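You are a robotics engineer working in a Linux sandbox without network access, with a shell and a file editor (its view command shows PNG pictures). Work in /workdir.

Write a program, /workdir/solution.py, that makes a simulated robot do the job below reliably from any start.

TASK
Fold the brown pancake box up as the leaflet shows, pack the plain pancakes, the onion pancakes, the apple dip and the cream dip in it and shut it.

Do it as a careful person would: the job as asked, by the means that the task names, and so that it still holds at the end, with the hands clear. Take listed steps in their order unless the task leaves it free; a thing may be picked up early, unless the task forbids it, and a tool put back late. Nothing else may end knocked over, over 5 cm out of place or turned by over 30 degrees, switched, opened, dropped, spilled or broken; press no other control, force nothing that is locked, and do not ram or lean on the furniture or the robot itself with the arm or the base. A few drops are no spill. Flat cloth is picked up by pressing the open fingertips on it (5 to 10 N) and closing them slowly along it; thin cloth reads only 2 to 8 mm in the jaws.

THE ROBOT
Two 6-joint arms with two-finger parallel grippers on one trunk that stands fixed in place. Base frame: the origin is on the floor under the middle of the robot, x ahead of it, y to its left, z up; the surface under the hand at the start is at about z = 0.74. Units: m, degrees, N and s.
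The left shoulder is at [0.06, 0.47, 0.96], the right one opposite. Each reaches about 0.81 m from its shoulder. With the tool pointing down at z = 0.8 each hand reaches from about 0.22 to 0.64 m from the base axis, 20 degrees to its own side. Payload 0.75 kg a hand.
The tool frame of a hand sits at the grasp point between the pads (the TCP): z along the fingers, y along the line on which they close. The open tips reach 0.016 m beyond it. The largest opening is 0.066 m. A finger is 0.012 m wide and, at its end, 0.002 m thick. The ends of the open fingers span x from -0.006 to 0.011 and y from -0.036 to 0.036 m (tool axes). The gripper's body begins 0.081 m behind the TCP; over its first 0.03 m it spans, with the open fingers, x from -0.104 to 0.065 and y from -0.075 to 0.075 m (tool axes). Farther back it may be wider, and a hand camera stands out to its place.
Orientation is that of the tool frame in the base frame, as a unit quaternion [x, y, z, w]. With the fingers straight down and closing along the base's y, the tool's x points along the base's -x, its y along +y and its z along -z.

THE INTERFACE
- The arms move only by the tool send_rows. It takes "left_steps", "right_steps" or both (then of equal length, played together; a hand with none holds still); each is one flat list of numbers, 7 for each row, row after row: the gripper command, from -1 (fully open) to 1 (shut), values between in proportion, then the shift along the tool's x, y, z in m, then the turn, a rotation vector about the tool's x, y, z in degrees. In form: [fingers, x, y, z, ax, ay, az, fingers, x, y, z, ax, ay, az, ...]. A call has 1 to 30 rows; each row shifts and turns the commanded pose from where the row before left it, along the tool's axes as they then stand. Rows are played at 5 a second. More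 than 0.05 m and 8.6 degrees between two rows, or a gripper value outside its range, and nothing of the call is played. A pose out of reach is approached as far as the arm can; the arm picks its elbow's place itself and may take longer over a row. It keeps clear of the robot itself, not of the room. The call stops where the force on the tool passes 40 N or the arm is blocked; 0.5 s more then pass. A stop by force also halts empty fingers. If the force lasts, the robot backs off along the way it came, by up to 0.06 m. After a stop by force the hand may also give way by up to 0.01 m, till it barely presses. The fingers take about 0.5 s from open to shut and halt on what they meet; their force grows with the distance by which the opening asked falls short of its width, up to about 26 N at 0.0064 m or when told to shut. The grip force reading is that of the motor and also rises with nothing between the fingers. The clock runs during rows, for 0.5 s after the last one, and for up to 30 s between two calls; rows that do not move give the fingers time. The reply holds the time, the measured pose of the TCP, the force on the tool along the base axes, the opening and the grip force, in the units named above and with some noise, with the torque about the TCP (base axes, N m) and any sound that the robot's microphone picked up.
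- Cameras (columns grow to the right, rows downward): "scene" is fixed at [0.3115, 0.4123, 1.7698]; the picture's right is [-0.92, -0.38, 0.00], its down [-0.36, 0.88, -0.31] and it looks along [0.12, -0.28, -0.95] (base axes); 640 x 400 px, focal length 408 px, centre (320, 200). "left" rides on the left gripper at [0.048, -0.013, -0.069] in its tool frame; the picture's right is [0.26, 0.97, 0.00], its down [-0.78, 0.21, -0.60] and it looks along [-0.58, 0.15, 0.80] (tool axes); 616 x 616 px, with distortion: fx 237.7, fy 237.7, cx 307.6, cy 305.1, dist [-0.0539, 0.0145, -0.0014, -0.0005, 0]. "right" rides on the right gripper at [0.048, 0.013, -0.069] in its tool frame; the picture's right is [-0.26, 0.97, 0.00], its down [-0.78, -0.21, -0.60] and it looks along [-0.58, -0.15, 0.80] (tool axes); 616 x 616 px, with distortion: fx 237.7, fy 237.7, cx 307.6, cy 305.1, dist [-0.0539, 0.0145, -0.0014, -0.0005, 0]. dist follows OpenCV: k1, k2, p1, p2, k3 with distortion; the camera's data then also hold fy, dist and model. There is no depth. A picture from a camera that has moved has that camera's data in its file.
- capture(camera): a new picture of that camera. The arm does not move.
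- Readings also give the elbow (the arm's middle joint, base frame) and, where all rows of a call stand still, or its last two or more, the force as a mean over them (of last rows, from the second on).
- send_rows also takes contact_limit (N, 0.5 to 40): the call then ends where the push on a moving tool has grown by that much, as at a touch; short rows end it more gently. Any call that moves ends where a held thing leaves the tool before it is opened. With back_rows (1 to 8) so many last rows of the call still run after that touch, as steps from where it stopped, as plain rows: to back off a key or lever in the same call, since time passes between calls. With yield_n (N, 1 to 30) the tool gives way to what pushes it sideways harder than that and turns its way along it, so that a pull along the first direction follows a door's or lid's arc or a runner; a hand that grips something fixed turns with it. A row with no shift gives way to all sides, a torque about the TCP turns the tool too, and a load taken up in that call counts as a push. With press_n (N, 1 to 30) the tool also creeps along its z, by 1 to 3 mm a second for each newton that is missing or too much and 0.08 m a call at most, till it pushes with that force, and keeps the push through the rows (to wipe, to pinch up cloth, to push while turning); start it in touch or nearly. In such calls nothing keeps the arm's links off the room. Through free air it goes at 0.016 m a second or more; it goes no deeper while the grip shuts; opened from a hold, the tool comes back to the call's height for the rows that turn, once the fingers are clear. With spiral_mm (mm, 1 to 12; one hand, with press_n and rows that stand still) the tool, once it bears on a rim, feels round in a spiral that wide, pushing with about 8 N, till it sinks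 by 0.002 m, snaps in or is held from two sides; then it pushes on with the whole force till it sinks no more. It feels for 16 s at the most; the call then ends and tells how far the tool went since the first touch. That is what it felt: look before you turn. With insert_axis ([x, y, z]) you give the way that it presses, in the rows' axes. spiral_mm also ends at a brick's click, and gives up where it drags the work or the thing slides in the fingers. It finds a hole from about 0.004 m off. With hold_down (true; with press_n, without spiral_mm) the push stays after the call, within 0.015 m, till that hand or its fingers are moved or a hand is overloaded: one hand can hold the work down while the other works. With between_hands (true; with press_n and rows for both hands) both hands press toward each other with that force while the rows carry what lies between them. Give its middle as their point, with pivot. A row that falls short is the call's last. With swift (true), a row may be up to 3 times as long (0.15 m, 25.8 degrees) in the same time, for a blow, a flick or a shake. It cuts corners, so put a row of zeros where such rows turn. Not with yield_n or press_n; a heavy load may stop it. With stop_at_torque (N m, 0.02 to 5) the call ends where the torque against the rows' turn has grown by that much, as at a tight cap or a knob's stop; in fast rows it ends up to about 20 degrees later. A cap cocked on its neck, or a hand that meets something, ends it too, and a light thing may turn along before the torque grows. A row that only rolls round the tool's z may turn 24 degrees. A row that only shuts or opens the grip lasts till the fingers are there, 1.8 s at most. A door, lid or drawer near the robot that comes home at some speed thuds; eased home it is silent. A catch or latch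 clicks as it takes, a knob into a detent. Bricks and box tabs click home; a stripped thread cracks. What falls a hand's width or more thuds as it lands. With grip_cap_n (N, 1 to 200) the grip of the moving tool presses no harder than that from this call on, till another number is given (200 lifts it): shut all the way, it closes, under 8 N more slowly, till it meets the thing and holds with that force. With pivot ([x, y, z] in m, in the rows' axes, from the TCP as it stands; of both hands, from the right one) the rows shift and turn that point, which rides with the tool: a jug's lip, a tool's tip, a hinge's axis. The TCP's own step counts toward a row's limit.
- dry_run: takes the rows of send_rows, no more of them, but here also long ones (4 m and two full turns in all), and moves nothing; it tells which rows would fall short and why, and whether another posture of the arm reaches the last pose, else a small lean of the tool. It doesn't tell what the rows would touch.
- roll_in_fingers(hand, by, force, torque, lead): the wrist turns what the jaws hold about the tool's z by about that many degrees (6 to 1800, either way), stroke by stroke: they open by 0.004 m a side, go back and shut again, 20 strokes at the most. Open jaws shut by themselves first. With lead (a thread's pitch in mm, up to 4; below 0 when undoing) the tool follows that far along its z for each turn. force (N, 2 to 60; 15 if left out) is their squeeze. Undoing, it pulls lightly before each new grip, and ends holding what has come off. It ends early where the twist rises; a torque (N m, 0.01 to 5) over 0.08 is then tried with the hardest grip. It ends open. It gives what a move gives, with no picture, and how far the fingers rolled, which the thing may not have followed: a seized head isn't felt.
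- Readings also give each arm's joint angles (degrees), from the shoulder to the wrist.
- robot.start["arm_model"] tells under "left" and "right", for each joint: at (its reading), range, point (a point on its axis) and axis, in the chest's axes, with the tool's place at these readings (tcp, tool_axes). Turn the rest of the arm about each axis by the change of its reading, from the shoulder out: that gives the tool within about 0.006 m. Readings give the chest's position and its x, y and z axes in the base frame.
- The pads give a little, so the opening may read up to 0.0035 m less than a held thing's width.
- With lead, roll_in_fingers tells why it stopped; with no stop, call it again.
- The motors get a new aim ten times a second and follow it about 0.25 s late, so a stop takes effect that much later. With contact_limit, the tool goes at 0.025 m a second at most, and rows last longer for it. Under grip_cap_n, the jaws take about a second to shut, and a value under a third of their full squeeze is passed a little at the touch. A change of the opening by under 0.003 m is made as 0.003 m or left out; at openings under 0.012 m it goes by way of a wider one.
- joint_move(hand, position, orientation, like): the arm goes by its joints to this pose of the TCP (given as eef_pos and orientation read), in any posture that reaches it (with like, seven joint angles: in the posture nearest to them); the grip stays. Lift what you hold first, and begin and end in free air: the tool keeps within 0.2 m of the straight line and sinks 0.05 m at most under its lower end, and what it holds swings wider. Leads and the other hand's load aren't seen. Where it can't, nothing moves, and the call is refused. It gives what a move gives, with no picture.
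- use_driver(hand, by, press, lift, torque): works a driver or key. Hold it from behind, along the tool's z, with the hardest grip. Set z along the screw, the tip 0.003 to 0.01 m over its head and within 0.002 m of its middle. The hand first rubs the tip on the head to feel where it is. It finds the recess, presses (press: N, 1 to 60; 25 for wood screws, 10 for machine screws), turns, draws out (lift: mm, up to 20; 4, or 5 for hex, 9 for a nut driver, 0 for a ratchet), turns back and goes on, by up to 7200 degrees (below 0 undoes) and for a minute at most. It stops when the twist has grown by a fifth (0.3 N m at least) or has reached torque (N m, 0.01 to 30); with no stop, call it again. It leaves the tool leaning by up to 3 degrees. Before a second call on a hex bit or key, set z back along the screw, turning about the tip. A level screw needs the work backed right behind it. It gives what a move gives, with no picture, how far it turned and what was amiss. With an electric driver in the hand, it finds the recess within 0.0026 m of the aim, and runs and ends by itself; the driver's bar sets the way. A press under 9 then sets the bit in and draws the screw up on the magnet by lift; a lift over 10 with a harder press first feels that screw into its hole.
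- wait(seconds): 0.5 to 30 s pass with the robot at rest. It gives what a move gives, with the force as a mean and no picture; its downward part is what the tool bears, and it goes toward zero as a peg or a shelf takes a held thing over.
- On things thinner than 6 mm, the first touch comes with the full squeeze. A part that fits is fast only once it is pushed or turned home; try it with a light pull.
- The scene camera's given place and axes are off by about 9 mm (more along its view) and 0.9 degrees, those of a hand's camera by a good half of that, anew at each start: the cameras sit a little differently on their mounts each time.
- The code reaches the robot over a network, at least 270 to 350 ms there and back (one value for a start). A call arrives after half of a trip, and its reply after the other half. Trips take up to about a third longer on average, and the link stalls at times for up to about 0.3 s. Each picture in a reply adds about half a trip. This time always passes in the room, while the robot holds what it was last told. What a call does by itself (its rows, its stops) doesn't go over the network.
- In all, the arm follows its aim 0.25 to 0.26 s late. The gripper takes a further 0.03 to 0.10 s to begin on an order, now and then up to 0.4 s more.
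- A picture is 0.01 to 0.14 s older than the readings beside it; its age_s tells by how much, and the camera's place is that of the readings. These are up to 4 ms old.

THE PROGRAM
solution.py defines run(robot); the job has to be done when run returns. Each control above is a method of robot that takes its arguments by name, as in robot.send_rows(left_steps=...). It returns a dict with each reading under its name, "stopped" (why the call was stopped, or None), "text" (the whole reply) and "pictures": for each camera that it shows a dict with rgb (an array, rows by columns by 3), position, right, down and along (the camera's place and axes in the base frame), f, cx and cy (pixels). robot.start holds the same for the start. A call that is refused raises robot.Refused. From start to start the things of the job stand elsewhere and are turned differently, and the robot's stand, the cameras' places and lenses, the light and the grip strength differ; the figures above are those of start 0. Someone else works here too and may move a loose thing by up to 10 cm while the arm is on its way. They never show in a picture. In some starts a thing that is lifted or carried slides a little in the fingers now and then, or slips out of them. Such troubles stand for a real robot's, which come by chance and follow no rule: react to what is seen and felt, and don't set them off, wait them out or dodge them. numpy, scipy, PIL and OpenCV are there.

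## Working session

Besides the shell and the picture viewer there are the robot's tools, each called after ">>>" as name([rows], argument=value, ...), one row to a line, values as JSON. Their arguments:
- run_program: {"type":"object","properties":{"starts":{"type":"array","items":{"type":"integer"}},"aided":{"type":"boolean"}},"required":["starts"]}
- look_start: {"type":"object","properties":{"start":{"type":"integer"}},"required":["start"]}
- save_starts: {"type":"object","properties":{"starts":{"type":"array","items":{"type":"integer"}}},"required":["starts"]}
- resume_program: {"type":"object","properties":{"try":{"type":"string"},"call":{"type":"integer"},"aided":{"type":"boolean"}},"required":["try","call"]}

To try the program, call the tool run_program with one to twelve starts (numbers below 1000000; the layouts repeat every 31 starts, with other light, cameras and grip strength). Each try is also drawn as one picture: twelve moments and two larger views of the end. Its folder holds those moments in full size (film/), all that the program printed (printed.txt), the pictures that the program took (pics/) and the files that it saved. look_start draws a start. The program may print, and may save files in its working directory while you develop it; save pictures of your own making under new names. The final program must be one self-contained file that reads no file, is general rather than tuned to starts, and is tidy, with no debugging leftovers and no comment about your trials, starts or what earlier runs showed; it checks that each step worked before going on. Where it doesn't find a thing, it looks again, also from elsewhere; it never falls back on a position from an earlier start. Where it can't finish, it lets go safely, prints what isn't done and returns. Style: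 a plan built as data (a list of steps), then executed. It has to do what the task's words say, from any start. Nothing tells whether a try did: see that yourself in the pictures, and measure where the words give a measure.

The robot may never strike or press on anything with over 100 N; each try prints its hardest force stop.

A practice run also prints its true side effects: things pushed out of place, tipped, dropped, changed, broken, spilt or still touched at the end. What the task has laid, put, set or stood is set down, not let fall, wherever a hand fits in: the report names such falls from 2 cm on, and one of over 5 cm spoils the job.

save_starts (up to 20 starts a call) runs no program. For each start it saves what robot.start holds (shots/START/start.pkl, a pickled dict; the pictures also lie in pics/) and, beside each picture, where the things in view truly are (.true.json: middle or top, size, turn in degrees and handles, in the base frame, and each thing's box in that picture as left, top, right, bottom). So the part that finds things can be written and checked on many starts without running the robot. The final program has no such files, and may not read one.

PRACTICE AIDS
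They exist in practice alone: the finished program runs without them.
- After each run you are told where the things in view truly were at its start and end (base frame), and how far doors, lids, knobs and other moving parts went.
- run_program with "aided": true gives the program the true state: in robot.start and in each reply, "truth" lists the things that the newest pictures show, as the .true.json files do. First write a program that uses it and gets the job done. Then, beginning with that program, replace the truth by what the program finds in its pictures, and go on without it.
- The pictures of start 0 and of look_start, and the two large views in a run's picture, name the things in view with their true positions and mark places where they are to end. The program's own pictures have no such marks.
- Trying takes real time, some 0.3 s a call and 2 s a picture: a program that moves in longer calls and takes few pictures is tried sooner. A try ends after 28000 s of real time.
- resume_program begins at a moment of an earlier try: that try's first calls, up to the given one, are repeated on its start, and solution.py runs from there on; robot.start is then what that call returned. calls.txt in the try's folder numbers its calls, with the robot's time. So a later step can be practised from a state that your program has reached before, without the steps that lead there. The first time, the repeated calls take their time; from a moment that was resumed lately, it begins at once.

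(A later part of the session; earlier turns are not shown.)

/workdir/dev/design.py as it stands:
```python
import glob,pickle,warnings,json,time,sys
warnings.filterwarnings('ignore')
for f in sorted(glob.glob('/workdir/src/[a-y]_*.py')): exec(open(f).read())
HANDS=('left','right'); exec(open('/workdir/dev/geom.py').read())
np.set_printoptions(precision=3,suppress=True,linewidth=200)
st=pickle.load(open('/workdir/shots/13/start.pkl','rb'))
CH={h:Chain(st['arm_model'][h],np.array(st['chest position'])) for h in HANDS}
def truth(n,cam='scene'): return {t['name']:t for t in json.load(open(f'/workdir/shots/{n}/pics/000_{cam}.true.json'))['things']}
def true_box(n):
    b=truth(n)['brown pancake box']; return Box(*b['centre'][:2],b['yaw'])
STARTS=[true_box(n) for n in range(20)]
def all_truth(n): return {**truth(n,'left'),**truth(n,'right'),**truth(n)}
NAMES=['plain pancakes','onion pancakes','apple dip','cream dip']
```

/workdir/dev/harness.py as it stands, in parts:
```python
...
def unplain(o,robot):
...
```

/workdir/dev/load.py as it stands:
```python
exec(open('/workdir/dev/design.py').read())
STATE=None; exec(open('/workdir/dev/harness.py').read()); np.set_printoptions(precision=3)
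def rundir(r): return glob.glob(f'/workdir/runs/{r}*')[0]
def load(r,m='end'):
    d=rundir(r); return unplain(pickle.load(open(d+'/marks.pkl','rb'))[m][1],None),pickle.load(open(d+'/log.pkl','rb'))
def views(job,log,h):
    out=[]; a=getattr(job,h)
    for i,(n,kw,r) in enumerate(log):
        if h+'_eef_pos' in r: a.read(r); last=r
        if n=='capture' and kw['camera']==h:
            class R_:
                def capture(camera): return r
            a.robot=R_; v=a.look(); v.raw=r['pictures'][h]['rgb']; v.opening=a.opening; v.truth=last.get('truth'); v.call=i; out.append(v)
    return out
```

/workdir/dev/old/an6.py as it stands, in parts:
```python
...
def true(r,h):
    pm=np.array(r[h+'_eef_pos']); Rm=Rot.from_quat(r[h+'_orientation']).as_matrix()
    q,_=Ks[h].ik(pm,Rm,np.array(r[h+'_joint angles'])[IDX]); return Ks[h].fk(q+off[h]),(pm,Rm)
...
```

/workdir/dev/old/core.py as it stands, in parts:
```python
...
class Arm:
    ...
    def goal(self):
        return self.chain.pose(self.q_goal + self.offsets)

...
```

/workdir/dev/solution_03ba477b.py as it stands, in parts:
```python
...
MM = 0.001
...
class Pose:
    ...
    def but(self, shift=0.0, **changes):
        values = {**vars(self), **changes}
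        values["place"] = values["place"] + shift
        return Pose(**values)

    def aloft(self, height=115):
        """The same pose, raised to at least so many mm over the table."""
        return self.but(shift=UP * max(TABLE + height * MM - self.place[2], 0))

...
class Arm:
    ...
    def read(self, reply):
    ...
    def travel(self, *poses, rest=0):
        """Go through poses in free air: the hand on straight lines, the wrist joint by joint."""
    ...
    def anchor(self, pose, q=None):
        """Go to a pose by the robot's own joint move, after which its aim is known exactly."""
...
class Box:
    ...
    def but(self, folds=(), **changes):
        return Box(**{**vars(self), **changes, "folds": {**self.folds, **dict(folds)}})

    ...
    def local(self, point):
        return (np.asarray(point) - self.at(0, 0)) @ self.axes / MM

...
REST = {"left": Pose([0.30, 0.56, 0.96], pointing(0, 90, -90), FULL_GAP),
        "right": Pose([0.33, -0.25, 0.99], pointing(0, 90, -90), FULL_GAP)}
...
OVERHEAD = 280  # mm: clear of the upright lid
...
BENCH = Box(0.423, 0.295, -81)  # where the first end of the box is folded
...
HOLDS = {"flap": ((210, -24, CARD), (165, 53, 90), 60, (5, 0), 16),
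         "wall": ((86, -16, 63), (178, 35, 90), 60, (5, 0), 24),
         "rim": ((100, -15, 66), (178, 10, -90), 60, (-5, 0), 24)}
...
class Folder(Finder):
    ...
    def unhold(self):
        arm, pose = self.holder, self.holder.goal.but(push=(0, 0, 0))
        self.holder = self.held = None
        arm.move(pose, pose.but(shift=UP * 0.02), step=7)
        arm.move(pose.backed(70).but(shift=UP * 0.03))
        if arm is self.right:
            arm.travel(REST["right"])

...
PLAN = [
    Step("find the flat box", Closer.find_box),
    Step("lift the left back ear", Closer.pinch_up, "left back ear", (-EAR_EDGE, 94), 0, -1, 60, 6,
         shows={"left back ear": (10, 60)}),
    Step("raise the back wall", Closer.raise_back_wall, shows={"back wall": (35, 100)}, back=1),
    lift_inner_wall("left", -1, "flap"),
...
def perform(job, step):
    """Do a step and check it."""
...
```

```bash
cd /workdir && python3 - <<'E'
import json,glob
j=json.load(open('/workdir/shots/224/pics/000_scene.true.json'))
print([t['name'] for t in j['things']])
for t in j['things']:
    if 'leaf' in t['name']: print(t)
E
ls shots | tr '\n' ' '; ls runs | tail -50 | tr '\n' ' '
```

```text
['brown pancake box', 'plain pancakes', 'brown pancake box inside', 'onion pancakes', 'apple dip', 'cream dip', 'small red tray', 'brown pancake box right inner wall', 'brown pancake box right outer wall', 'brown pancake box front wall', 'brown pancake box right front ear', 'brown pancake box right wall top', 'brown pancake box back wall', 'brown pancake box right back ear', 'brown pancake box left outer wall', 'brown pancake box left front ear']
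0 1 10 11 113 116 12 13 133 14 143 15 16 17 18 19 2 224 28 29 3 30 301 302 303 304 305 306 307 308 309 310 311 312 313 314 315 316 317 32 4 5 54 55 59 6 7 8 9 065_start18 066_start18 067_start18 068_start12 069_start20 070_start21 071_start52 072_start22 072_start23 072_start24 073_start25 074_start26 074_start27 075_start28 077_start28 078_start28 079_start28 080_start28 081_start28 082_start29 082_start30 084_start29 085_start29 086_start29 087_start29 088_start29 089_start32 089_start59 090_start54 090_start55 092_start54 093_start54 094_start54 095_start54 096_start54 097_start54 098_start54 099_start113 099_start116 102_start130 102_start144 103_start133 103_start138 103_start143 105_start158 105_start171 106_start160 106_start196 106_start224 108_start224 
```

```bash
cd /workdir; grep -l "dragged" runs/*/printed.txt; for f in $(grep -l "dragged" runs/*/printed.txt); do grep -E "touch|pressed|dragged|refit" $f | cut -c1-160; done
```

```text
runs/021_start13/printed.txt
#36 touch l(1,-2,4) e(1.0,-1.7,0.6) F(-0,-1,5) op62.0 | d(5,5,-0) 
#37 pressed l(1,-2,2) e(0.7,-2.1,-1.0) F(-2,-0,12) op61.9 | d(5,5,-0) 
#38 dragged l(1,-4,2) e(0.8,-3.8,-0.9) F(9,3,-0) op62.4 | d(24,1,-17) 
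#40 refit l(-20,-4,53) e(-1.7,-1.1,-0.1) F(1,1,-7) op62.0 | d(4,6,-1) 
#43 touch l(-133,99,3) e(-1.2,-0.6,-0.4) F(0,2,4) op62.0 | d(4,6,-1) 
#44 pressed l(-134,99,1) e(-1.7,-1.4,-1.9) F(-2,-6,12) op61.7 | d(4,6,-1) 
#45 dragged l(-129,97,1) e(3.2,-2.5,-1.5) F(3,3,-3) op62.2 | d(-7,-16,-11) 
#47 refit l(-138,96,51) e(0.8,0.0,-2.4) F(0,1,-8) op62.0 | d(5,5,-0) 
#50 touch l(-131,99,2) e(1.3,-1.0,-0.7) F(-1,-0,4) op62.0 | d(5,5,-0) 
#51 pressed l(-131,99,1) e(1.3,-1.1,-1.9) F(1,2,7) op62.0 | d(5,5,-0) 
#52 dragged l(-133,101,2) e(-1.2,1.0,-1.5) F(-3,5,0) op62.2 | d(42,82,31) 
#54 refit l(-135,110,51) e(-0.3,-1.5,-2.3) F(1,-0,-8) op62.0 | d(5,5,-0) 
#57 touch l(-85,48,3) e(0.3,-1.7,-0.4) F(-0,1,4) op62.0 | d(5,5,-0) 
#58 pressed l(-85,48,2) e(-0.1,-2.0,-1.5) F(-0,-1,14) op61.9 | d(5,5,-0) 
#59 dragged l(-87,45,1) e(-2.0,-4.6,-1.9) F(-3,-2,19) op61.7 | d(-8,-18,-18) 
#61 refit l(-87,47,52) e(1.4,0.2,-0.7) F(2,2,-7) op62.0 | d(5,6,-1) 
```

```bash
cd /workdir && cat src/g_pack.py src/h_lid.py; cat dev/mock.py; cat ex/part.py
```

```text
# ---------------------------------------------------------------- packing

COUNTER = Box(0.425, 0.205, -86)  # where the box is filled and shut
HANDOVER = np.array([0.287, 0.12, TABLE])  # where a tub is left for the hand that stows it
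PLACES = {"plain pancakes": (-35, 35), "onion pancakes": (35, 35), "apple dip": (-35, -29), "cream dip": (35, -29)}
TRAY_LOOKS = [(0.42, -0.14), (0.31, -0.14), (0.52, -0.17), (0.40, -0.28), (0.36, -0.02)]
TRAY_FLOOR, TRAY_RIM, CARRY_HEIGHT = 4, 13, 78  # mm
SOFT_GRIP = 4  # N
STAND_FRONT, STAND_TOP = 0.178, 0.85  # the space that the robot keeps clear round its stand
SWINGS = sorted(range(-180, 180, 20), key=abs)
# Points on an open hand, in tool axes: the fingers, their rail and the two cameras.
HAND = MM * np.array(
    [(2.5 + x * (5 + 25 * k), side * y, 16 - 66 * k)
     for k in np.linspace(0, 1, 12) for x in (-1, 0, 1) for y in (33, 34.5 + 25.5 * k) for side in (-1, 1)]
    + [(x, y, -81) for x in (-25, 25) for y in range(-75, 76, 25)]
    + [(x, y, -68) for x in (40, 65) for y in (-28, 0, 28)]
    + [(x, y, z) for x in (-104, -82, -60) for y in (-25, 0, 25) for z in (-150, -125, -100)])


def tub_grasp(foot, axes, gap=FULL_GAP):
    return Pose(foot + UP * 0.018, axes, gap, PAD)


class Packer(Folder):
    def tub_views(self):
        """Pictures, taken as they are needed, of the tray and round it, the table before the box, and its inside."""
        for x, y in TRAY_LOOKS:
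            view = self.right.look_from(Pose([x, y, 0.96], pointing(10, 85, -90), FULL_GAP))
            yield view, np.array([x, y, TABLE + TRAY_FLOOR * MM])
        self.right.travel(REST["right"])
        self.left.travel(self.left.goal.aloft(220))
        views = [self.left.look_from(Pose([0.29, y, 0.96], pointing(-80, 85, -90), FULL_GAP)) for y in (0.30, 0.20)]
        for view in views + self.overviews():
            yield view, self.box.at(20, -100, 2)

    def look_for(self, name):
        if name not in self.tubs:
            for view, middle in self.tub_views():
                self.tubs.update(find_tubs(view, middle, 200))
                print("tubs", self.tubs)  # dev
                if name in self.tubs:
                    break
        require(name in self.tubs, f"the {name} is not to be found")
        return self.tubs[name]

    def spot(self, view, name):
        """The foot of a tub that still stands about where it was last seen."""
        near = self.tubs.pop(name)
        found = find_tubs(view, near, 120)
        require(name in found, f"the {name} is no longer there")
        self.tubs[name] = found[name]
        print("spot", name, found[name], round(np.linalg.norm(found[name] - near) / MM))  # dev
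        require(np.linalg.norm(found[name] - near) < 15 * MM, f"the {name} has been moved")
        return found[name]

    def place_of(self, name):
        return self.box.at(*PLACES[name], CARD)

    def packed(self, name):
        return np.linalg.norm(self.look_for(name) - self.place_of(name)) < 15 * MM

    def room(self, pose, name):
        """By how many mm an open hand stays clear of the stand, the tray, the box and all tubs but one."""
        points = HAND @ pose.axes.T + pose.tcp
        gaps = [np.maximum(points[:, 0] - STAND_FRONT, points[:, 2] - STAND_TOP) / MM,
                (points[:, 2] - TABLE) / MM - TRAY_RIM * (HAND[:, 2] < -0.03)]
        for foot in (foot for other, foot in self.tubs.items() if other != name):
            x, y, z = (points - foot).T / MM
            gaps.append(np.maximum(np.hypot(x, y) - TUB_RADIUS, z - TUB_HEIGHT))
        for panel, (*_, outline) in PANELS.items():
            R, t = self.box.placing(panel)
            local = (points - t) @ R / MM
            gaps.append(np.maximum([*np.min(outline, 0), 0] - local, local - [*np.max(outline, 0), CARD]).max(1))
        return np.min(gaps)

    def free_grasp(self, arm, name, foot, choices):
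        """The first of these hand axes that lets an arm get at a tub with ease, else the best that will just do."""
        best, least = None, 0
        for axes in choices:
            poses = [tub_grasp(foot, axes).backed(mm) for mm in (0, 40, 90)]
            ease = min(self.room(pose, name) for pose in poses)
            ease = ease if ease < least else min(ease, arm.slack(*poses) + 2)
            if ease > 3.5:
                return axes
            if ease > least:
                best, least = axes, ease
        return best

    def pick(self, arm, name, axes):
        """Come down on a tub, looking twice on the way, and take it softly by its sides."""
        grasp = tub_grasp(self.spot(arm.look_from(tub_grasp(self.tubs[name], axes).backed(90)), name), axes)
        arm.move(grasp.backed(90), grasp.backed(40), step=14, rest=2)
        self.spot(arm.look(), name)
        foot = self.tubs.pop(name)
        arm.move(tub_grasp(foot, axes), step=6, rest=1)
        say("around", arm)
        require(arm.miss[2] < 6 * MM, f"a finger has come down on something beside the {name}")
        arm.grip(0, rows=5, cap=SOFT_GRIP)
        say("gripped", arm)
        require(arm.opening > 40, f"the {name} was missed")
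        self.carried = (arm, name, foot, axes)

    def put(self, arm, name, foot, axes, height=CARRY_HEIGHT, *via):
        """Carry a tub at this height and set it down."""
        grasp = tub_grasp(foot, axes, 0)
        up, above = arm.goal.aloft(height + 18), grasp.aloft(height + 18)
        for poses, step in [([up], 10), ([above.but(shift=shift) for shift in via] + [above], 18),
                            ([grasp.but(shift=UP * 0.014)], 9)]:
            arm.move(*poses, step=step, rest=1, laden=True)
            say("carry", arm)
            require(arm.opening > 40, f"the {name} slipped from the fingers")
        arm.move(grasp.but(shift=-UP * 0.001), step=3, rest=1)
        say("down", arm)
        arm.grip(61.5)
        self.carried, self.tubs[name] = None, foot
        arm.move(arm.goal.backed(90), step=12, rest=1)
        say("off", arm)

    def fetch(self, name):
        """The right hand takes a tub from wherever it stands and leaves it before the box."""
        def bearing(foot):
            x, y = foot[:2] - arm.chain.points[0, :2]
            return np.degrees(np.arctan2(y, x))

        arm, foot = self.right, self.tubs[name]
        along, across, _ = self.box.local(foot)
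        require(along > SIDE_CREASE or across < -WALL_CREASE, f"the {name} is out of reach")
        dip = ramp(np.linalg.norm(foot[:2] - arm.chain.points[0, :2]), [0.50, 0.62, 0.70], [76, 70, 55])
        aside = ramp(foot[0], [0.36, 0.44], [0, 1]) * ramp(foot[1], [-0.08, 0], [0, 25])
        axes = self.free_grasp(arm, name, foot, (pointing(bearing(foot) - aside + swing, dip, -90)
                                                 for dip in (dip, dip - 7, dip - 14, 90, 105, 120) for swing in SWINGS))
        require(axes is not None, f"there is no getting at the {name}")
        onto = self.free_grasp(arm, name, HANDOVER, (turn(UP, bearing(HANDOVER) - bearing(foot) + aside + swing) @ axes
                                                     for swing in SWINGS))
        require(onto is not None, f"there is no setting the {name} down before the box")
        self.pick(arm, name, axes)
        self.put(arm, name, HANDOVER, onto, 42, flat(20, -85))

    @property
    def beside_box(self):
        return Pose(self.box.at(-120, -70, 150), self.box.pointing(0, 90, 0), FULL_GAP)

    def stowing_axes(self, name):
        """The left hand's axes for taking a tub as it has to be held in the box (or None), and for setting it down."""
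        foot, onto = self.tubs[name], self.box.pointing(0, 90, 0, 25 * (PLACES[name][1] > 0))
        angle = 80 * (self.box.local(foot)[1] < -WALL_CREASE)
        return self.free_grasp(self.left, name, foot, (turn(UP, angle + swing) @ onto for swing in SWINGS[:9])), onto

    def stow(self, name):
        """The left hand sets a tub into its place in the box."""
        self.inspect()
        arm, (axes, onto) = self.left, self.stowing_axes(name)
        require(axes is not None, f"there is no getting at the {name}")
        arm.travel(self.beside_box)
        self.pick(arm, name, axes)
        self.put(arm, name, self.place_of(name), onto)
        self.tubs = {other: foot for other, foot in self.tubs.items() if not self.packed(other)}
        self.tubs.update(find_tubs(arm.look(), self.box.at(0, 0, CARD), 100))
        print("in box", {n: self.box.local(p)[:2] for n, p in self.tubs.items()})  # dev
        arm.travel(self.beside_box)

    def pack(self, name):
        self.move_box(COUNTER)
        if self.packed(name):
            return
        if self.tubs[name][1] < HANDOVER[1] - 40 * MM or self.stowing_axes(name)[0] is None:
            self.fetch(name)
        self.right.travel(REST["right"])
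        self.stow(name)
        require(self.packed(name), f"the {name} is not in its place in the box")

    def count_tubs(self):
        for name in PLACES:
            require(self.packed(name), f"the {name} is not in its place in the box")


# ---------------------------------------------------------------- the lid

class Closer(Packer):
    def bend_tuck(self, most=125):
        """Take the lid's end flap by its faces and bend it over."""
        arm = self.left
        grasp = Pose(flat(-62, 297, CARD / 2), pointing(-40, 0), 0, PAD)
        around = self.box.carry("tuck", grasp.but(gap=36))
        arm.travel(around.backed(60).but(shift=self.box.axes @ flat(0, -20)))
        arm.move(around.backed(60), around, step=12)
        arm.grip(0)
        say("gripped")
        require(arm.opening > 0.8, "the tuck was missed")
        self.lead("tuck", grasp, self.box.but({"tuck": most}))
        say("bent")
        self.lead("tuck", grasp, self.box.but({"tuck": 75}))
        say("eased")
        self.box = self.box.but({"tuck": sprung(most)})
        arm.grip(24)
        arm.move(arm.goal.backed(60), step=12)
        say("off")

    def swing_wing(self, most=166):
        """Bend the wing at the worker's end of the lid over, so far that it springs back to a right angle.
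        The push follows the fingertip's lag: too much takes it off the wing's edge, too little into the crease."""
        wing, arm, force = "left wing", self.worker, 5

        def pushing(folds, forces):
            def pose_at(box):
                fold = box.folds[wing]
                push = ramp(fold, folds, forces)
                box = box.but({"lid": box.folds["lid"] + ramp(fold, [60, 130], [2.0, 1.2]) * push * cos(fold)})
                return Pose(box.on(wing, -134, 187, 0), box.pointing(ramp(fold, [100, 160], [16, 23]), 18, 90), 50,
                            fingertip(-1, 50), box.placing(wing)[0][:, 2] * push)
            return pose_at

        behind = pushing([0], [0])(self.box.but({wing: -25}))
        arm.travel(behind.backed(70).but(shift=self.box.axes @ flat(-20, -50)))
        arm.move(behind.backed(70).but(shift=self.box.axes @ flat(0, 20)), behind, step=14)
        say("behind", arm)
        self.stroke(wing, pushing([0, 12], [0, force]), -25, 20)
        for fold in range(20, 104, 12):
            say(f"swung {fold} F={force:.1f}", arm)
            force = np.clip(force - 0.25 * arm.miss @ unit(arm.goal.push) / MM, 2, 10)
            self.stroke(wing, pushing([0], [force]), fold, fold + 12)
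        say(f"swung 104 F={force:.1f}", arm)
        self.stroke(wing, pushing([104, 145], [force, 6]), 104, most)
        say("swung 166", arm)
        self.stroke(wing, pushing([92, most], [0, 6]), most, 78)
        say("eased", arm)
        self.box = self.box.but({wing: 92})
        self.retreat(70)

    def swing_far_wing(self):
        """Bend the right wing with the right hand, by what its own camera shows, while the left one holds the box."""
        self.worker, self.box = self.right, self.box.mirrored()
        try:
            self.hold("wall")
            self.locate(self.end_views(with_lid=True))
            self.swing_wing()
            self.right.travel(REST["right"])
            self.unhold()
        finally:
            self.worker, self.box = self.left, self.box.mirrored()

    def on_lid(self, box, dip, gap, force):
        """The far finger's tip on the lid, with the near one over the end flap."""
        return Pose(box.on("lid", -20, TUCK_CREASE - 35, 0), box.pointing(90, dip), gap, fingertip(1, gap), -UP * force)

    def astride(self, box):
        """One fingertip on the lid and the other on its end flap."""
        fold = box.folds["lid"]
        inset = ramp(fold, [66, 76], [35, 24])
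        far, near = box.on("lid", -20, TUCK_CREASE - 35, 0), box.on("tuck", -20, TUCK_CREASE + inset, 0)
        _, y, z = box.local(far) - box.local(near)
        return self.on_lid(box, np.degrees(np.arctan2(y, z)), np.hypot(y, z), ramp(fold, [40, 50], [0, 3]))

    def lower_lid(self):
        """Push the lid half shut, so that its wings enter the box."""
        def pushing(folds, forces):
            def pose_at(box):
                push = box.placing("lid")[0][:, 2] * ramp(box.folds["lid"], folds, forces)
                return Pose(box.on("lid", -20, TUCK_CREASE - 24, -2), box.pointing(90, 90), 0, push=push)
            return pose_at

        over, back = pushing([-3, 10, 30], [0, 4, 3]), pushing([38, 68], [0, 3])
        start = over(self.box.but({"lid": -10}))
        self.left.travel(Pose(self.box.at(-170, 0, 240), start.axes, 0))
        self.left.move(Pose(self.box.at(-80, 50, 245), start.axes, 0), start.but(shift=UP * 0.05), start, step=16)
        say("behind")
        self.stroke("lid", over, -10, 22, step=2)
        say("broken")
        self.stroke("lid", over, 22, 50, step=2)
        say("lowered")
        self.stroke("lid", over, 50, 68, step=2)
        say("far")
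        self.stroke("lid", back, 68, 32, step=2)
        say("eased")
        self.box = self.box.but({"lid": 40, "tuck": 68})
        self.left.move(self.left.goal.backed(60), step=12)
        self.left.move(self.left.goal.but(shift=self.box.axes @ flat(-150, -20)), step=30)

    def tuck_in(self):
        """Shut the lid with one fingertip while the other steers its end flap in behind the front wall.
        The other hand leaves the rim before the lid gets there."""
        start = self.astride(self.box)
        around = Pose(start.tcp, start.axes, FULL_GAP, np.zeros(3))
        self.left.travel(around.backed(60).but(shift=self.box.axes @ flat(-150, 0)))
        self.left.move(around.backed(60), step=30)
        self.left.move(around, step=10)
        for lid, tuck in [(48, 80), (52, 98), (55, 117), (63, 121), (70, 116), (76, 103)]:
            box = self.box.but({"lid": max(lid, self.box.folds["lid"]), "tuck": tuck})
            self.steer([(b, self.astride(b)) for b in self.box.toward(box, degrees=3)])
            say("astride")
            require(self.left.miss[2] < 9 * MM, "the end flap has come down on the front wall")
        self.box = self.box.but({"lid": 80, "tuck": 95})
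        self.left.move(self.on_lid(self.box, 80, FULL_GAP, 6), step=4)
        say("freed")
        self.unhold()
        say("alone")
        shut = self.box.but({"lid": 89, "tuck": 90})
        self.steer([(b, self.on_lid(b, 85, FULL_GAP, 6)) for b in self.box.toward(shut, degrees=2)])
        say("down")
        self.left.move(self.left.goal.backed(50), step=8)
        say("off")
        self.left.move(self.left.goal.but(shift=self.box.axes @ flat(-130, 0, 30)), step=30)

    def press_lid(self):
        """Press the lid's front edge down level with the rims."""
        arm = self.left
        pose = Pose(self.box.at(-10, -45, 66), self.box.pointing(0, 90, -90), 0)
        arm.travel(arm.goal.aloft(150), pose.backed(90))
        arm.move(pose.backed(35), step=10)
        arm.move(pose, step=3)
        arm.press([pose.but(push=-UP * force) for force in (8, 16)])
        arm.move(pose, pose.backed(10), step=3)
        arm.move(pose.backed(70), pose.backed(80).but(shift=self.box.axes @ flat(-130, 0)), step=20)
        self.box = self.box.but({"lid": 90, "tuck": 90})

    def rest(self):
        for arm in (self.left, self.right):
            arm.travel(REST[arm.name])

    def let_go(self):
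        """Put back a tub that is held, ease off, open the fingers and take both hands away."""
        carried, self.carried, self.seen = self.carried, None, False
        with suppress(Trouble):
            if carried and carried[0].opening > 40:
                self.put(*carried)
        for arm in sorted((self.left, self.right), key=lambda arm: arm is self.holder):
            if np.linalg.norm(arm.point() - REST[arm.name].place) < 20 * MM:
                continue
            with suppress(Trouble):
                if arm is self.holder:
                    self.unhold()
                else:
                    arm.move(arm.goal.but(push=(0, 0, 0)))
                    arm.grip(min(arm.opening + 24, FULL_GAP))
                    arm.move(arm.goal.backed(80), step=10)
            over_the_lid = [arm.goal.aloft(OVERHEAD), REST["left"].aloft(OVERHEAD)] if arm is self.left else []
            for pose in [*over_the_lid, REST[arm.name]]:
                with suppress(Trouble):
                    arm.travel(pose)
# mock.py exp.py start | run mark : kinematic dry run with clearance checks (perception stubbed)
import sys,io,contextlib,os
ARGS=sys.argv[1:]
exec(open('/workdir/dev/load.py').read())
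class Refused(Exception): pass
class Mock:
    Refused=Refused
    def __init__(s,start):
        s.start=start; s.st={k:v for k,v in start.items() if k!='truth'}; s.st['text']=''; s.ch={h:Chain(start['arm_model'][h],np.array(start['chest position'])) for h in HANDS}
        s.cmd={h:(np.array(s.st[h+'_eef_pos']),Rotation.from_quat(s.st[h+'_orientation']).as_matrix()) for h in HANDS}
        s.q={h:np.array(s.st[h+'_joint angles'])[MOVING_JOINTS] for h in HANDS}
    def put(s,h,p,R,like=None):
        q,m=s.ch[h].solve(p,R,s.q[h] if like is None else like)
        if m>0.002: print('MOCK: out of reach',h,p,m,q.round(0))
        if like is None and np.abs(q-s.q[h]).max()>22: print('MOCK: joint jump',h,s.q[h].round(0),q.round(0))
        s.q[h]=q; s.cmd[h]=(p,R); a=getattr(J,h); qq=a.q_goal if like is None else q; p,R=s.ch[h].pose(qq)
        s.st[h+'_eef_pos']=list(p); s.st[h+'_orientation']=list(Rotation.from_matrix(R).as_quat()); s.st[h+'_joint angles']=list(np.insert(qq,2,0))
    def send_rows(s,**kw):
        for h in s.ch:
            if h+'_steps' in kw:
                rows=np.reshape(kw[h+'_steps'],(-1,7)); assert len(rows)<=30
                for r in rows:
                    assert np.linalg.norm(r[1:4])<=0.05 and np.linalg.norm(r[4:])<=8.6,r
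                    p,R=s.cmd[h]; s.put(h,p+R@r[1:4],R@from_rotvec(r[4:])); s.st[h+'_opening']=max((1-r[0])*0.033,0.0022)
        s.st['clock']+=0.8+0.2*len(rows); return dict(s.st)
    def joint_move(s,hand,position,orientation,like=None):
        s.put(hand,np.array(position),Rotation.from_quat(orientation).as_matrix(),np.array(like)[MOVING_JOINTS]); return dict(s.st)
    def capture(s,camera): return dict(stopped=None,pictures=s.start['pictures'])
    def wait(s,seconds): return dict(s.st)
from scipy.spatial import cKDTree
STEP=''; LIM=float(os.environ.get('LIM',8)); WAY=None
def check(arm,items):
    worst={}; Q=[]; other=J.right if arm is J.left else J.left; O=cKDTree(arm_cloud(other.chain,other.name,other.q_goal,other.goal.gap)[0])
    for k,(box,gap,q) in enumerate(items):
        Q.append(q); W,tag=arm_cloud(arm.chain,arm.name,q,gap); c={}
        if box is not None:
            for n in PANELS:
                d=panel_dist(box,n,W)
                if not TRAVEL: d[tag=='tip']=99
                i=d.argmin(); c[n]=(d[i],tag[i])
            c.update({k_:v for k_,v in clear(arm.chain,arm.name,q,gap,box,PANELS).items() if k_ not in PANELS})
        d=O.query(W)[0]; c['arm']=(d.min()/MM-15,tag[d.argmin()])
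        for n,v in c.items():
            if v[0]<worst.get(n,(LIM,))[0]: worst[n]=(*v,k)
    Q=np.array(Q); L=arm.chain.limits; m=min((Q-L[:,0]).min(),(L[:,1]-Q).min()); q5=np.abs(Q[:,4]).min()
    txt=' '.join(f'{n}:{v[0]:.0f}({v[1]}@{v[2]}/{len(items)})' for n,v in worst.items())+(f' LIMIT {m:.0f} {Q[np.minimum(Q-L[:,0],L[:,1]-Q).min(1).argmin()].round(0)}' if m<8 else '')+(f' Q5 {q5:.0f}' if q5<20 else '')+(f' ELBOW {Q[:,2].min():.0f}' if Q[:,2].min()<35 else '')
    if txt and (not os.environ.get('T') or TRAVEL or 'guard' in txt or 'LIMIT' in txt):
        import traceback; fr=[f for f in traceback.extract_stack() if f.filename=='<string>' and f.name not in ('play','move','travel','steer','lead','check','play2','travel2','steer2','grip','<module>','main')]
        print('  !',STEP,arm.name[0],'/'.join(f'{f.name}:{f.lineno}' for f in fr[-2:]),txt)
_play=Arm.play; _steer=Folder.steer
def play2(self,track,**kw):
    if WAY is None: items=[(J.box,p.gap,q) for p,q in track]
    else:
        items=[]; k=0
        for p,q in track:
            items.append((WAY[min(k,len(WAY)-1)][0],p.gap,q))
            if k<len(WAY) and np.allclose(p.tcp,WAY[k][1].tcp,atol=1e-6) and np.allclose(p.axes,WAY[k][1].axes,atol=1e-6): k+=1
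    if items and not os.environ.get("FAST"): check(self,items)
    return _play(self,track,**kw)
def steer2(self,way,*a,**kw):
    global WAY
    WAY=way
    try: return _steer(self,way,*a,**kw)
    finally: WAY=None
TRAVEL=False; _travel=Arm.travel
def travel2(*a,**k):
    global TRAVEL
    TRAVEL=True
    try: return _travel(*a,**k)
    finally: TRAVEL=False
Arm.travel=travel2; Arm.play=play2; Folder.steer=steer2
exec(open('/workdir/dev/stubs.py').read())
def say(label,arm=None):
    if os.environ.get('V'): a=arm or J.left; print(label,a.q.round(0),J.box.local(a.point()).round(0))
def mark(name,what=''):
  global STEP
  STEP=name
  if not os.environ.get('T'): print('==',name,what,'calls',J.robot.n,'t %.0f'%J.robot.clock)
exec(open(ARGS[0]).read())
if len(ARGS)==3 and '_' in ARGS[1]:
    job,L=load(ARGS[1],ARGS[2]); n=NOW=int(ARGS[1].split('start')[1])%31; s0=L[0][2] if 'arm_model' in L[0][2] else pickle.load(open(f'/workdir/shots/{n}/start.pkl','rb')); del L; m=Mock(s0); R_=Logged(m,0); J=job; J.robot=R_
    for h in HANDS:
        a=getattr(J,h); a.robot=R_; m.q[h]=a.q.copy(); m.put(h,*a.aim)
    todo=[None]
else: todo=ARGS[1:]
for n in todo:
    if n is not None:
        n=NOW=int(n); print('start',n); R_=Logged(Mock(pickle.load(open(f'/workdir/shots/{n}/start.pkl','rb'))),0); J=TOP()(R_); J.box=STARTS[n]
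        for h in HANDS: getattr(J,h).anchor(REST[h])
    try: main(J)
    except Trouble as e:
        import traceback; print('TROUBLE',e,[f'{f.name}:{f.lineno}' for f in traceback.extract_tb(e.__traceback__)][2:])
    mark('end')
def main(j):
    import os
    for i in range(int(os.environ.get('N',len(PLAN)))):
        mark(f'{i}',PLAN[i].what)
        if os.environ.get('RETRY') and i>0: j.let_go(); j.inspect(*PLAN[i].shows)
        perform(j,PLAN[i])
    print('DONE',[j.packed(n) for n in PLACES])
```

>>> save_starts(starts=[144,130,138,158,171,196,160])

```text
shots/144: start.pkl, pics/000_scene.true.json, pics/000_right.true.json, pics/000_left.true.json
shots/130: start.pkl, pics/000_scene.true.json, pics/000_right.true.json, pics/000_left.true.json
shots/138: start.pkl, pics/000_scene.true.json, pics/000_right.true.json, pics/000_left.true.json
shots/158: start.pkl, pics/000_scene.true.json, pics/000_right.true.json, pics/000_left.true.json
shots/171: start.pkl, pics/000_scene.true.json, pics/000_right.true.json, pics/000_left.true.json
shots/196: start.pkl, pics/000_scene.true.json, pics/000_right.true.json, pics/000_left.true.json
shots/160: start.pkl, pics/000_scene.true.json, pics/000_right.true.json, pics/000_left.true.json
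```

```bash
cd /workdir && nproc && cat dev/stubs.py && cat > ex/tol.py <<'E'
def main(j):
    import copy as C
    for i in range(3): perform(j,PLAN[i])
    j.unhold(); j.left.travel(REST['left'].aloft(OVERHEAD)); base=j.box; ql={h:(j.robot._r.q[h].copy()) for h in HANDS}
    for dx,dy,da in eval(os.environ['P']):
        j.box=base.but(x=base.x+dx*MM,y=base.y+dy*MM,yaw=base.yaw+da); j.held=j.holder=None
        for h in HANDS: getattr(j,h).anchor(REST[h])
        res='ok'
        for i in range(3,16):
            try: perform(j,PLAN[i])
            except Trouble as e: res=f'{PLAN[i].what}: {e}'; break
        print('P',dx,dy,da,res,flush=True)
E
(for P in "[(0,0,-8),(0,0,-15),(0,0,-22),(0,0,8),(0,0,15)]" "[(20,0,0),(40,0,0),(-20,0,0),(-40,0,0),(-20,10,-15)]" "[(0,30,0),(0,60,0),(0,-30,0),(0,-60,0),(20,0,-8)]"; do (FAST=1 T=1 P="$P" timeout 400 python3 dev/mock.py ex/tol.py 9 2>&1 | grep -E "^P|MOCK|Error" | cut -c1-160 | uniq | head -30) & done; wait)
```

```text
2
Finder.locate=lambda *a,**k: True
def search(v,box,*a): return box,1
def _found(s): s.calibrated=True
PLAN[0].action=_found
Arm.look=lambda s: None
_req=require
def require(c,why,*k):
    if not c and not re.search('slipped|missed|stands at|between|click|come down',why): raise Trouble(why)
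WORLD={}
_put=Packer.put
def put2(s,arm,name,foot,*a): _put(s,arm,name,foot,*a); WORLD[name]=foot
Packer.put=put2
def find_tubs(v,near,half):
    if not WORLD: T=all_truth(NOW); WORLD.update({k:np.array([*T[k]['centre'][:2],0.744]) for k in NAMES if k in T})
    return {k:p for k,p in WORLD.items() if np.abs(p-near).max()<half*MM}
P 0 0 -8 ok
P 0 0 -15 crease the back wall: the left arm does not reach [0.579 0.495 0.918]
P 0 0 -22 crease the back wall: the left arm does not reach [0.641 0.464 0.875]
P 0 0 8 ok
P 0 0 15 lift the left inner wall: the right arm does not reach [0.488 0.085 0.767]
P 0 30 0 ok
P 0 60 0 lift the left inner wall: the right arm does not reach [0.432 0.144 0.751]
P 0 -30 0 ok
P 0 -60 0 ok
P 20 0 -8 crease the back wall: the left arm does not reach [0.587 0.509 0.91 ]
P 20 0 0 ok
P 40 0 0 ok
P -20 0 0 ok
P -40 0 0 ok
P -20 10 -15 crease the back wall: the left arm does not reach [0.564 0.519 0.924]
```

```bash
cd /workdir && cp -r src dev/src_ctx16a && cat > dev/stray.py <<'E'
# stray.py runs... : blank's offset from the bench and holder's offset at each mark
import sys,glob,pickle
ARGS=sys.argv[1:]
exec(open('/workdir/dev/load.py').read())
for r in ARGS:
    M=pickle.load(open(glob.glob(f'/workdir/runs/{r}*')[0]+'/marks.pkl','rb')); out=[]
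    for k,(n,p) in M.items():
        j=unplain(p,None)
        if j.held:
            h=j.box.local(j.right.goal.place)-HOLDS[j.held][0]
            out.append(f"{k}:"+(f"b({(j.box.x-BENCH.x)/MM:.0f},{(j.box.y-BENCH.y)/MM:.0f},{j.box.yaw-BENCH.yaw:.0f})" if j.held=='flap' else '')+f"h({h[0]:.0f},{h[1]:.0f})")
    print(r,' '.join(out))
E
mkdir -p /tmp/w0 && cat dev/load.py | head -20
( (for r in 102_start144 102_start130 103_start138 105_start158; do FAST=1 timeout 250 python3 dev/replay.py $r 16 >/tmp/w0/$r.txt 2>&1; done) & (for r in 105_start171 106_start196 106_start160 103_start133; do FAST=1 timeout 250 python3 dev/replay.py $r 16 >/tmp/w0/$r.txt 2>&1; done) & wait ); tail -qn1 /tmp/w0/*.txt; python3 dev/stray.py 102_start144 102_start130 103_start138 105_start158 105_start171 106_start196 106_start160 103_start133 106_start224 090_start54 082_start29
```

```text
exec(open('/workdir/dev/design.py').read())
STATE=None; exec(open('/workdir/dev/harness.py').read()); np.set_printoptions(precision=3)
def rundir(r): return glob.glob(f'/workdir/runs/{r}*')[0]
def load(r,m='end'):
    d=rundir(r); return unplain(pickle.load(open(d+'/marks.pkl','rb'))[m][1],None),pickle.load(open(d+'/log.pkl','rb'))
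def views(job,log,h):
    out=[]; a=getattr(job,h)
    for i,(n,kw,r) in enumerate(log):
        if h+'_eef_pos' in r: a.read(r); last=r
        if n=='capture' and kw['camera']==h:
            class R_:
                def capture(camera): return r
            a.robot=R_; v=a.look(); v.raw=r['pictures'][h]['rgb']; v.opening=a.opening; v.truth=last.get('truth'); v.call=i; out.append(v)
    return out
== 16 turn the box round last capture 202
== 16 turn the box round last capture 203
== 16 turn the box round last capture 188
== 16 turn the box round last capture 188
== 16 turn the box round last capture 194
== 16 turn the box round last capture 207
== 16 turn the box round last capture 204
== 16 turn the box round last capture 205
102_start144 3:b(-5,-4,-2)h(-3,14) 4:b(-5,-5,-2)h(-3,14) 5:b(-4,-5,-2)h(-3,13) 6:b(3,-5,-4)h(-4,12) 7:b(3,-5,-4)h(-4,12) 8:b(-4,-4,-2)h(-3,13) 9:b(-4,-4,-2)h(-3,13) 10:b(-4,-4,-2)h(-2,12) 11:b(-4,-4,-2)h(-2,12) 12:b(-4,-4,-2)h(-2,12) 13:b(-3,-4,-2)h(-3,11) 14:b(-3,-4,-2)h(-3,11) 15:b(-3,-4,-2)h(-3,11) 16:b(-3,-4,-2)h(-3,11)
102_start130 3:b(-7,-3,-3)h(-1,18) 4:b(-7,-3,-3)h(-2,18) 5:b(-6,-3,-3)h(-2,16) 6:b(-3,-4,-3)h(-2,16) 7:b(-3,-3,-3)h(-2,16) 8:b(-11,-3,-1)h(-1,16) 9:b(-11,-3,-1)h(-1,16) 10:b(-10,-2,-1)h(-0,15) 11:b(-10,-2,-1)h(-0,15) 12:b(-10,-2,-1)h(-0,15) 13:b(-11,-3,-2)h(-1,16) 14:b(-11,-3,-2)h(-1,16) 15:b(-11,-3,-2)h(-1,16) 16:b(-11,-3,-2)h(-1,16)
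103_start138 3:b(-4,-6,-2)h(-4,11) 4:b(-4,-6,-2)h(-5,11) 5:b(-3,-6,-2)h(-5,11) 6:b(5,-5,-4)h(-4,10) 7:b(5,-5,-4)h(-5,10) 8:b(2,-5,-3)h(-4,10) 9:b(2,-5,-3)h(-4,10) 10:b(2,-5,-3)h(-4,10) 11:b(2,-5,-3)h(-4,10) 12:b(2,-5,-3)h(-4,10) 13:b(3,-5,-3)h(-4,10) 14:b(3,-5,-3)h(-4,10) 15:b(3,-5,-3)h(-4,10) 16:b(3,-5,-3)h(-4,10)
105_start158 3:b(-7,-4,-1)h(-3,13) 4:b(-7,-5,-1)h(-3,12) 5:b(-7,-5,-1)h(-3,12) 6:b(6,-5,-4)h(-4,9) 7:b(6,-5,-4)h(-4,9) 8:b(1,-4,-3)h(-4,10) 9:b(1,-4,-3)h(-4,10) 10:b(2,-4,-3)h(-3,9) 11:b(2,-4,-3)h(-3,9) 12:b(2,-4,-3)h(-3,9) 13:b(2,-4,-3)h(-3,8) 14:b(2,-4,-3)h(-3,8) 15:b(2,-4,-3)h(-3,8) 16:b(2,-4,-3)h(-3,8)
105_start171 3:b(-5,-6,-1)h(-5,11) 4:b(-5,-6,-1)h(-5,10) 5:b(-4,-6,-1)h(-5,10) 6:b(5,-6,-3)h(-6,8) 7:b(5,-7,-3)h(-6,8) 8:b(-2,-6,-1)h(-5,8) 9:b(-2,-6,-1)h(-5,8) 10:b(-2,-5,-1)h(-5,7) 11:b(-2,-5,-1)h(-5,7) 12:b(-2,-5,-1)h(-5,7) 13:b(-2,-6,-1)h(-5,7) 14:b(-2,-6,-1)h(-5,7) 15:b(-2,-6,-1)h(-5,7) 16:b(-2,-6,-1)h(-5,7)
106_start196 3:b(-7,-4,-3)h(-2,19) 4:b(-7,-4,-3)h(-3,19) 5:b(-6,-5,-3)h(-3,18) 6:b(2,-4,-5)h(-3,17) 7:b(2,-4,-5)h(-3,17) 8:b(-1,-3,-4)h(-2,15) 9:b(-1,-3,-4)h(-2,15) 10:b(-2,-3,-4)h(-2,16) 11:b(-2,-3,-4)h(-2,16) 12:b(-2,-3,-4)h(-2,16) 13:b(-1,-3,-4)h(-2,15) 14:b(-1,-3,-4)h(-2,15) 15:b(-1,-3,-4)h(-2,15) 16:b(-1,-3,-4)h(-2,15)
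106_start160 3:b(-7,-7,-3)h(-5,18) 4:b(-7,-7,-3)h(-5,18) 5:b(-7,-7,-3)h(-6,18) 6:b(-4,-7,-3)h(-6,17) 7:b(-4,-7,-3)h(-6,17) 8:b(-10,-6,-2)h(-4,17) 9:b(-10,-6,-2)h(-4,17) 10:b(-10,-6,-2)h(-4,17) 11:b(-10,-6,-2)h(-4,17) 12:b(-10,-6,-2)h(-4,17) 13:b(-10,-6,-2)h(-4,16) 14:b(-10,-6,-2)h(-4,16) 15:b(-10,-6,-2)h(-4,16) 16:b(-10,-6,-2)h(-4,16)
103_start133 3:b(-5,-8,-4)h(-6,21) 4:b(-5,-8,-4)h(-6,21) 5:b(-5,-8,-4)h(-6,22) 6:b(-5,-8,-4)h(-6,22) 7:b(-6,-8,-4)h(-6,22) 8:b(-8,-8,-3)h(-6,22) 9:b(-8,-8,-3)h(-6,22) 10:b(-8,-7,-3)h(-5,22) 11:b(-8,-7,-3)h(-5,22) 12:b(-8,-7,-3)h(-5,22) 13:b(-8,-7,-3)h(-6,21) 14:b(-8,-7,-3)h(-6,21) 15:b(-8,-7,-3)h(-6,21) 16:b(-8,-7,-3)h(-6,21)
106_start224 3:b(-24,10,-12)h(9,68) 4:b(-24,10,-12)h(9,68) 6:b(42,-1,-28)h(0,-0)
090_start54 3:b(-3,-4,-1)h(-3,8) 4:b(-3,-4,-1)h(-3,8) 5:b(-3,-4,-1)h(-4,8) 6:b(-1,-4,-2)h(-4,7) 7:b(0,-5,-2)h(-4,7) 8:b(-5,-4,-0)h(-3,7) 9:b(-5,-4,-0)h(-3,7) 10:b(-5,-4,-0)h(-3,6) 11:b(-5,-4,-0)h(-3,6) 12:b(-5,-4,-0)h(-3,6) 13:b(-4,-4,-0)h(-3,6) 14:b(-4,-4,-0)h(-3,6) 15:b(-4,-4,-0)h(-3,6) 16:b(-4,-4,-0)h(-3,6) 18:h(-0,0) 19:h(-0,0) 20:h(-0,-1) 21:h(-0,-1) 22:h(-0,-1) 23:h(-0,-1) 24:h(-0,-1) 25:h(-0,-1) 26:h(-0,-1) 33:h(-1,-0) 34:h(-1,0)
082_start29 3:b(-6,-8,-2)h(-6,14) 4:b(-5,-8,-2)h(-7,14) 5:b(-5,-8,-2)h(-7,13) 6:b(5,-9,-4)h(-8,10) 7:b(5,-9,-4)h(-8,11) 8:b(-1,-8,-3)h(-7,11) 9:b(-1,-8,-3)h(-7,11) 10:b(-0,-8,-2)h(-7,10) 11:b(-0,-8,-2)h(-7,10) 12:b(-0,-8,-2)h(-7,10) 13:b(-0,-8,-3)h(-7,10) 14:b(-0,-8,-3)h(-7,10) 15:b(-0,-8,-3)h(-7,10) 16:b(-0,-8,-3)h(-7,10) 18:h(-1,-0) 19:h(-1,-0) 20:h(-0,-1) 21:h(-0,-1) 22:h(-0,-1) 23:h(-0,-1) 24:h(-0,-1) 25:h(-0,-1) 26:h(-0,-1) 33:h(2,-2) 34:h(2,-2) 36:h(-1,3)
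```

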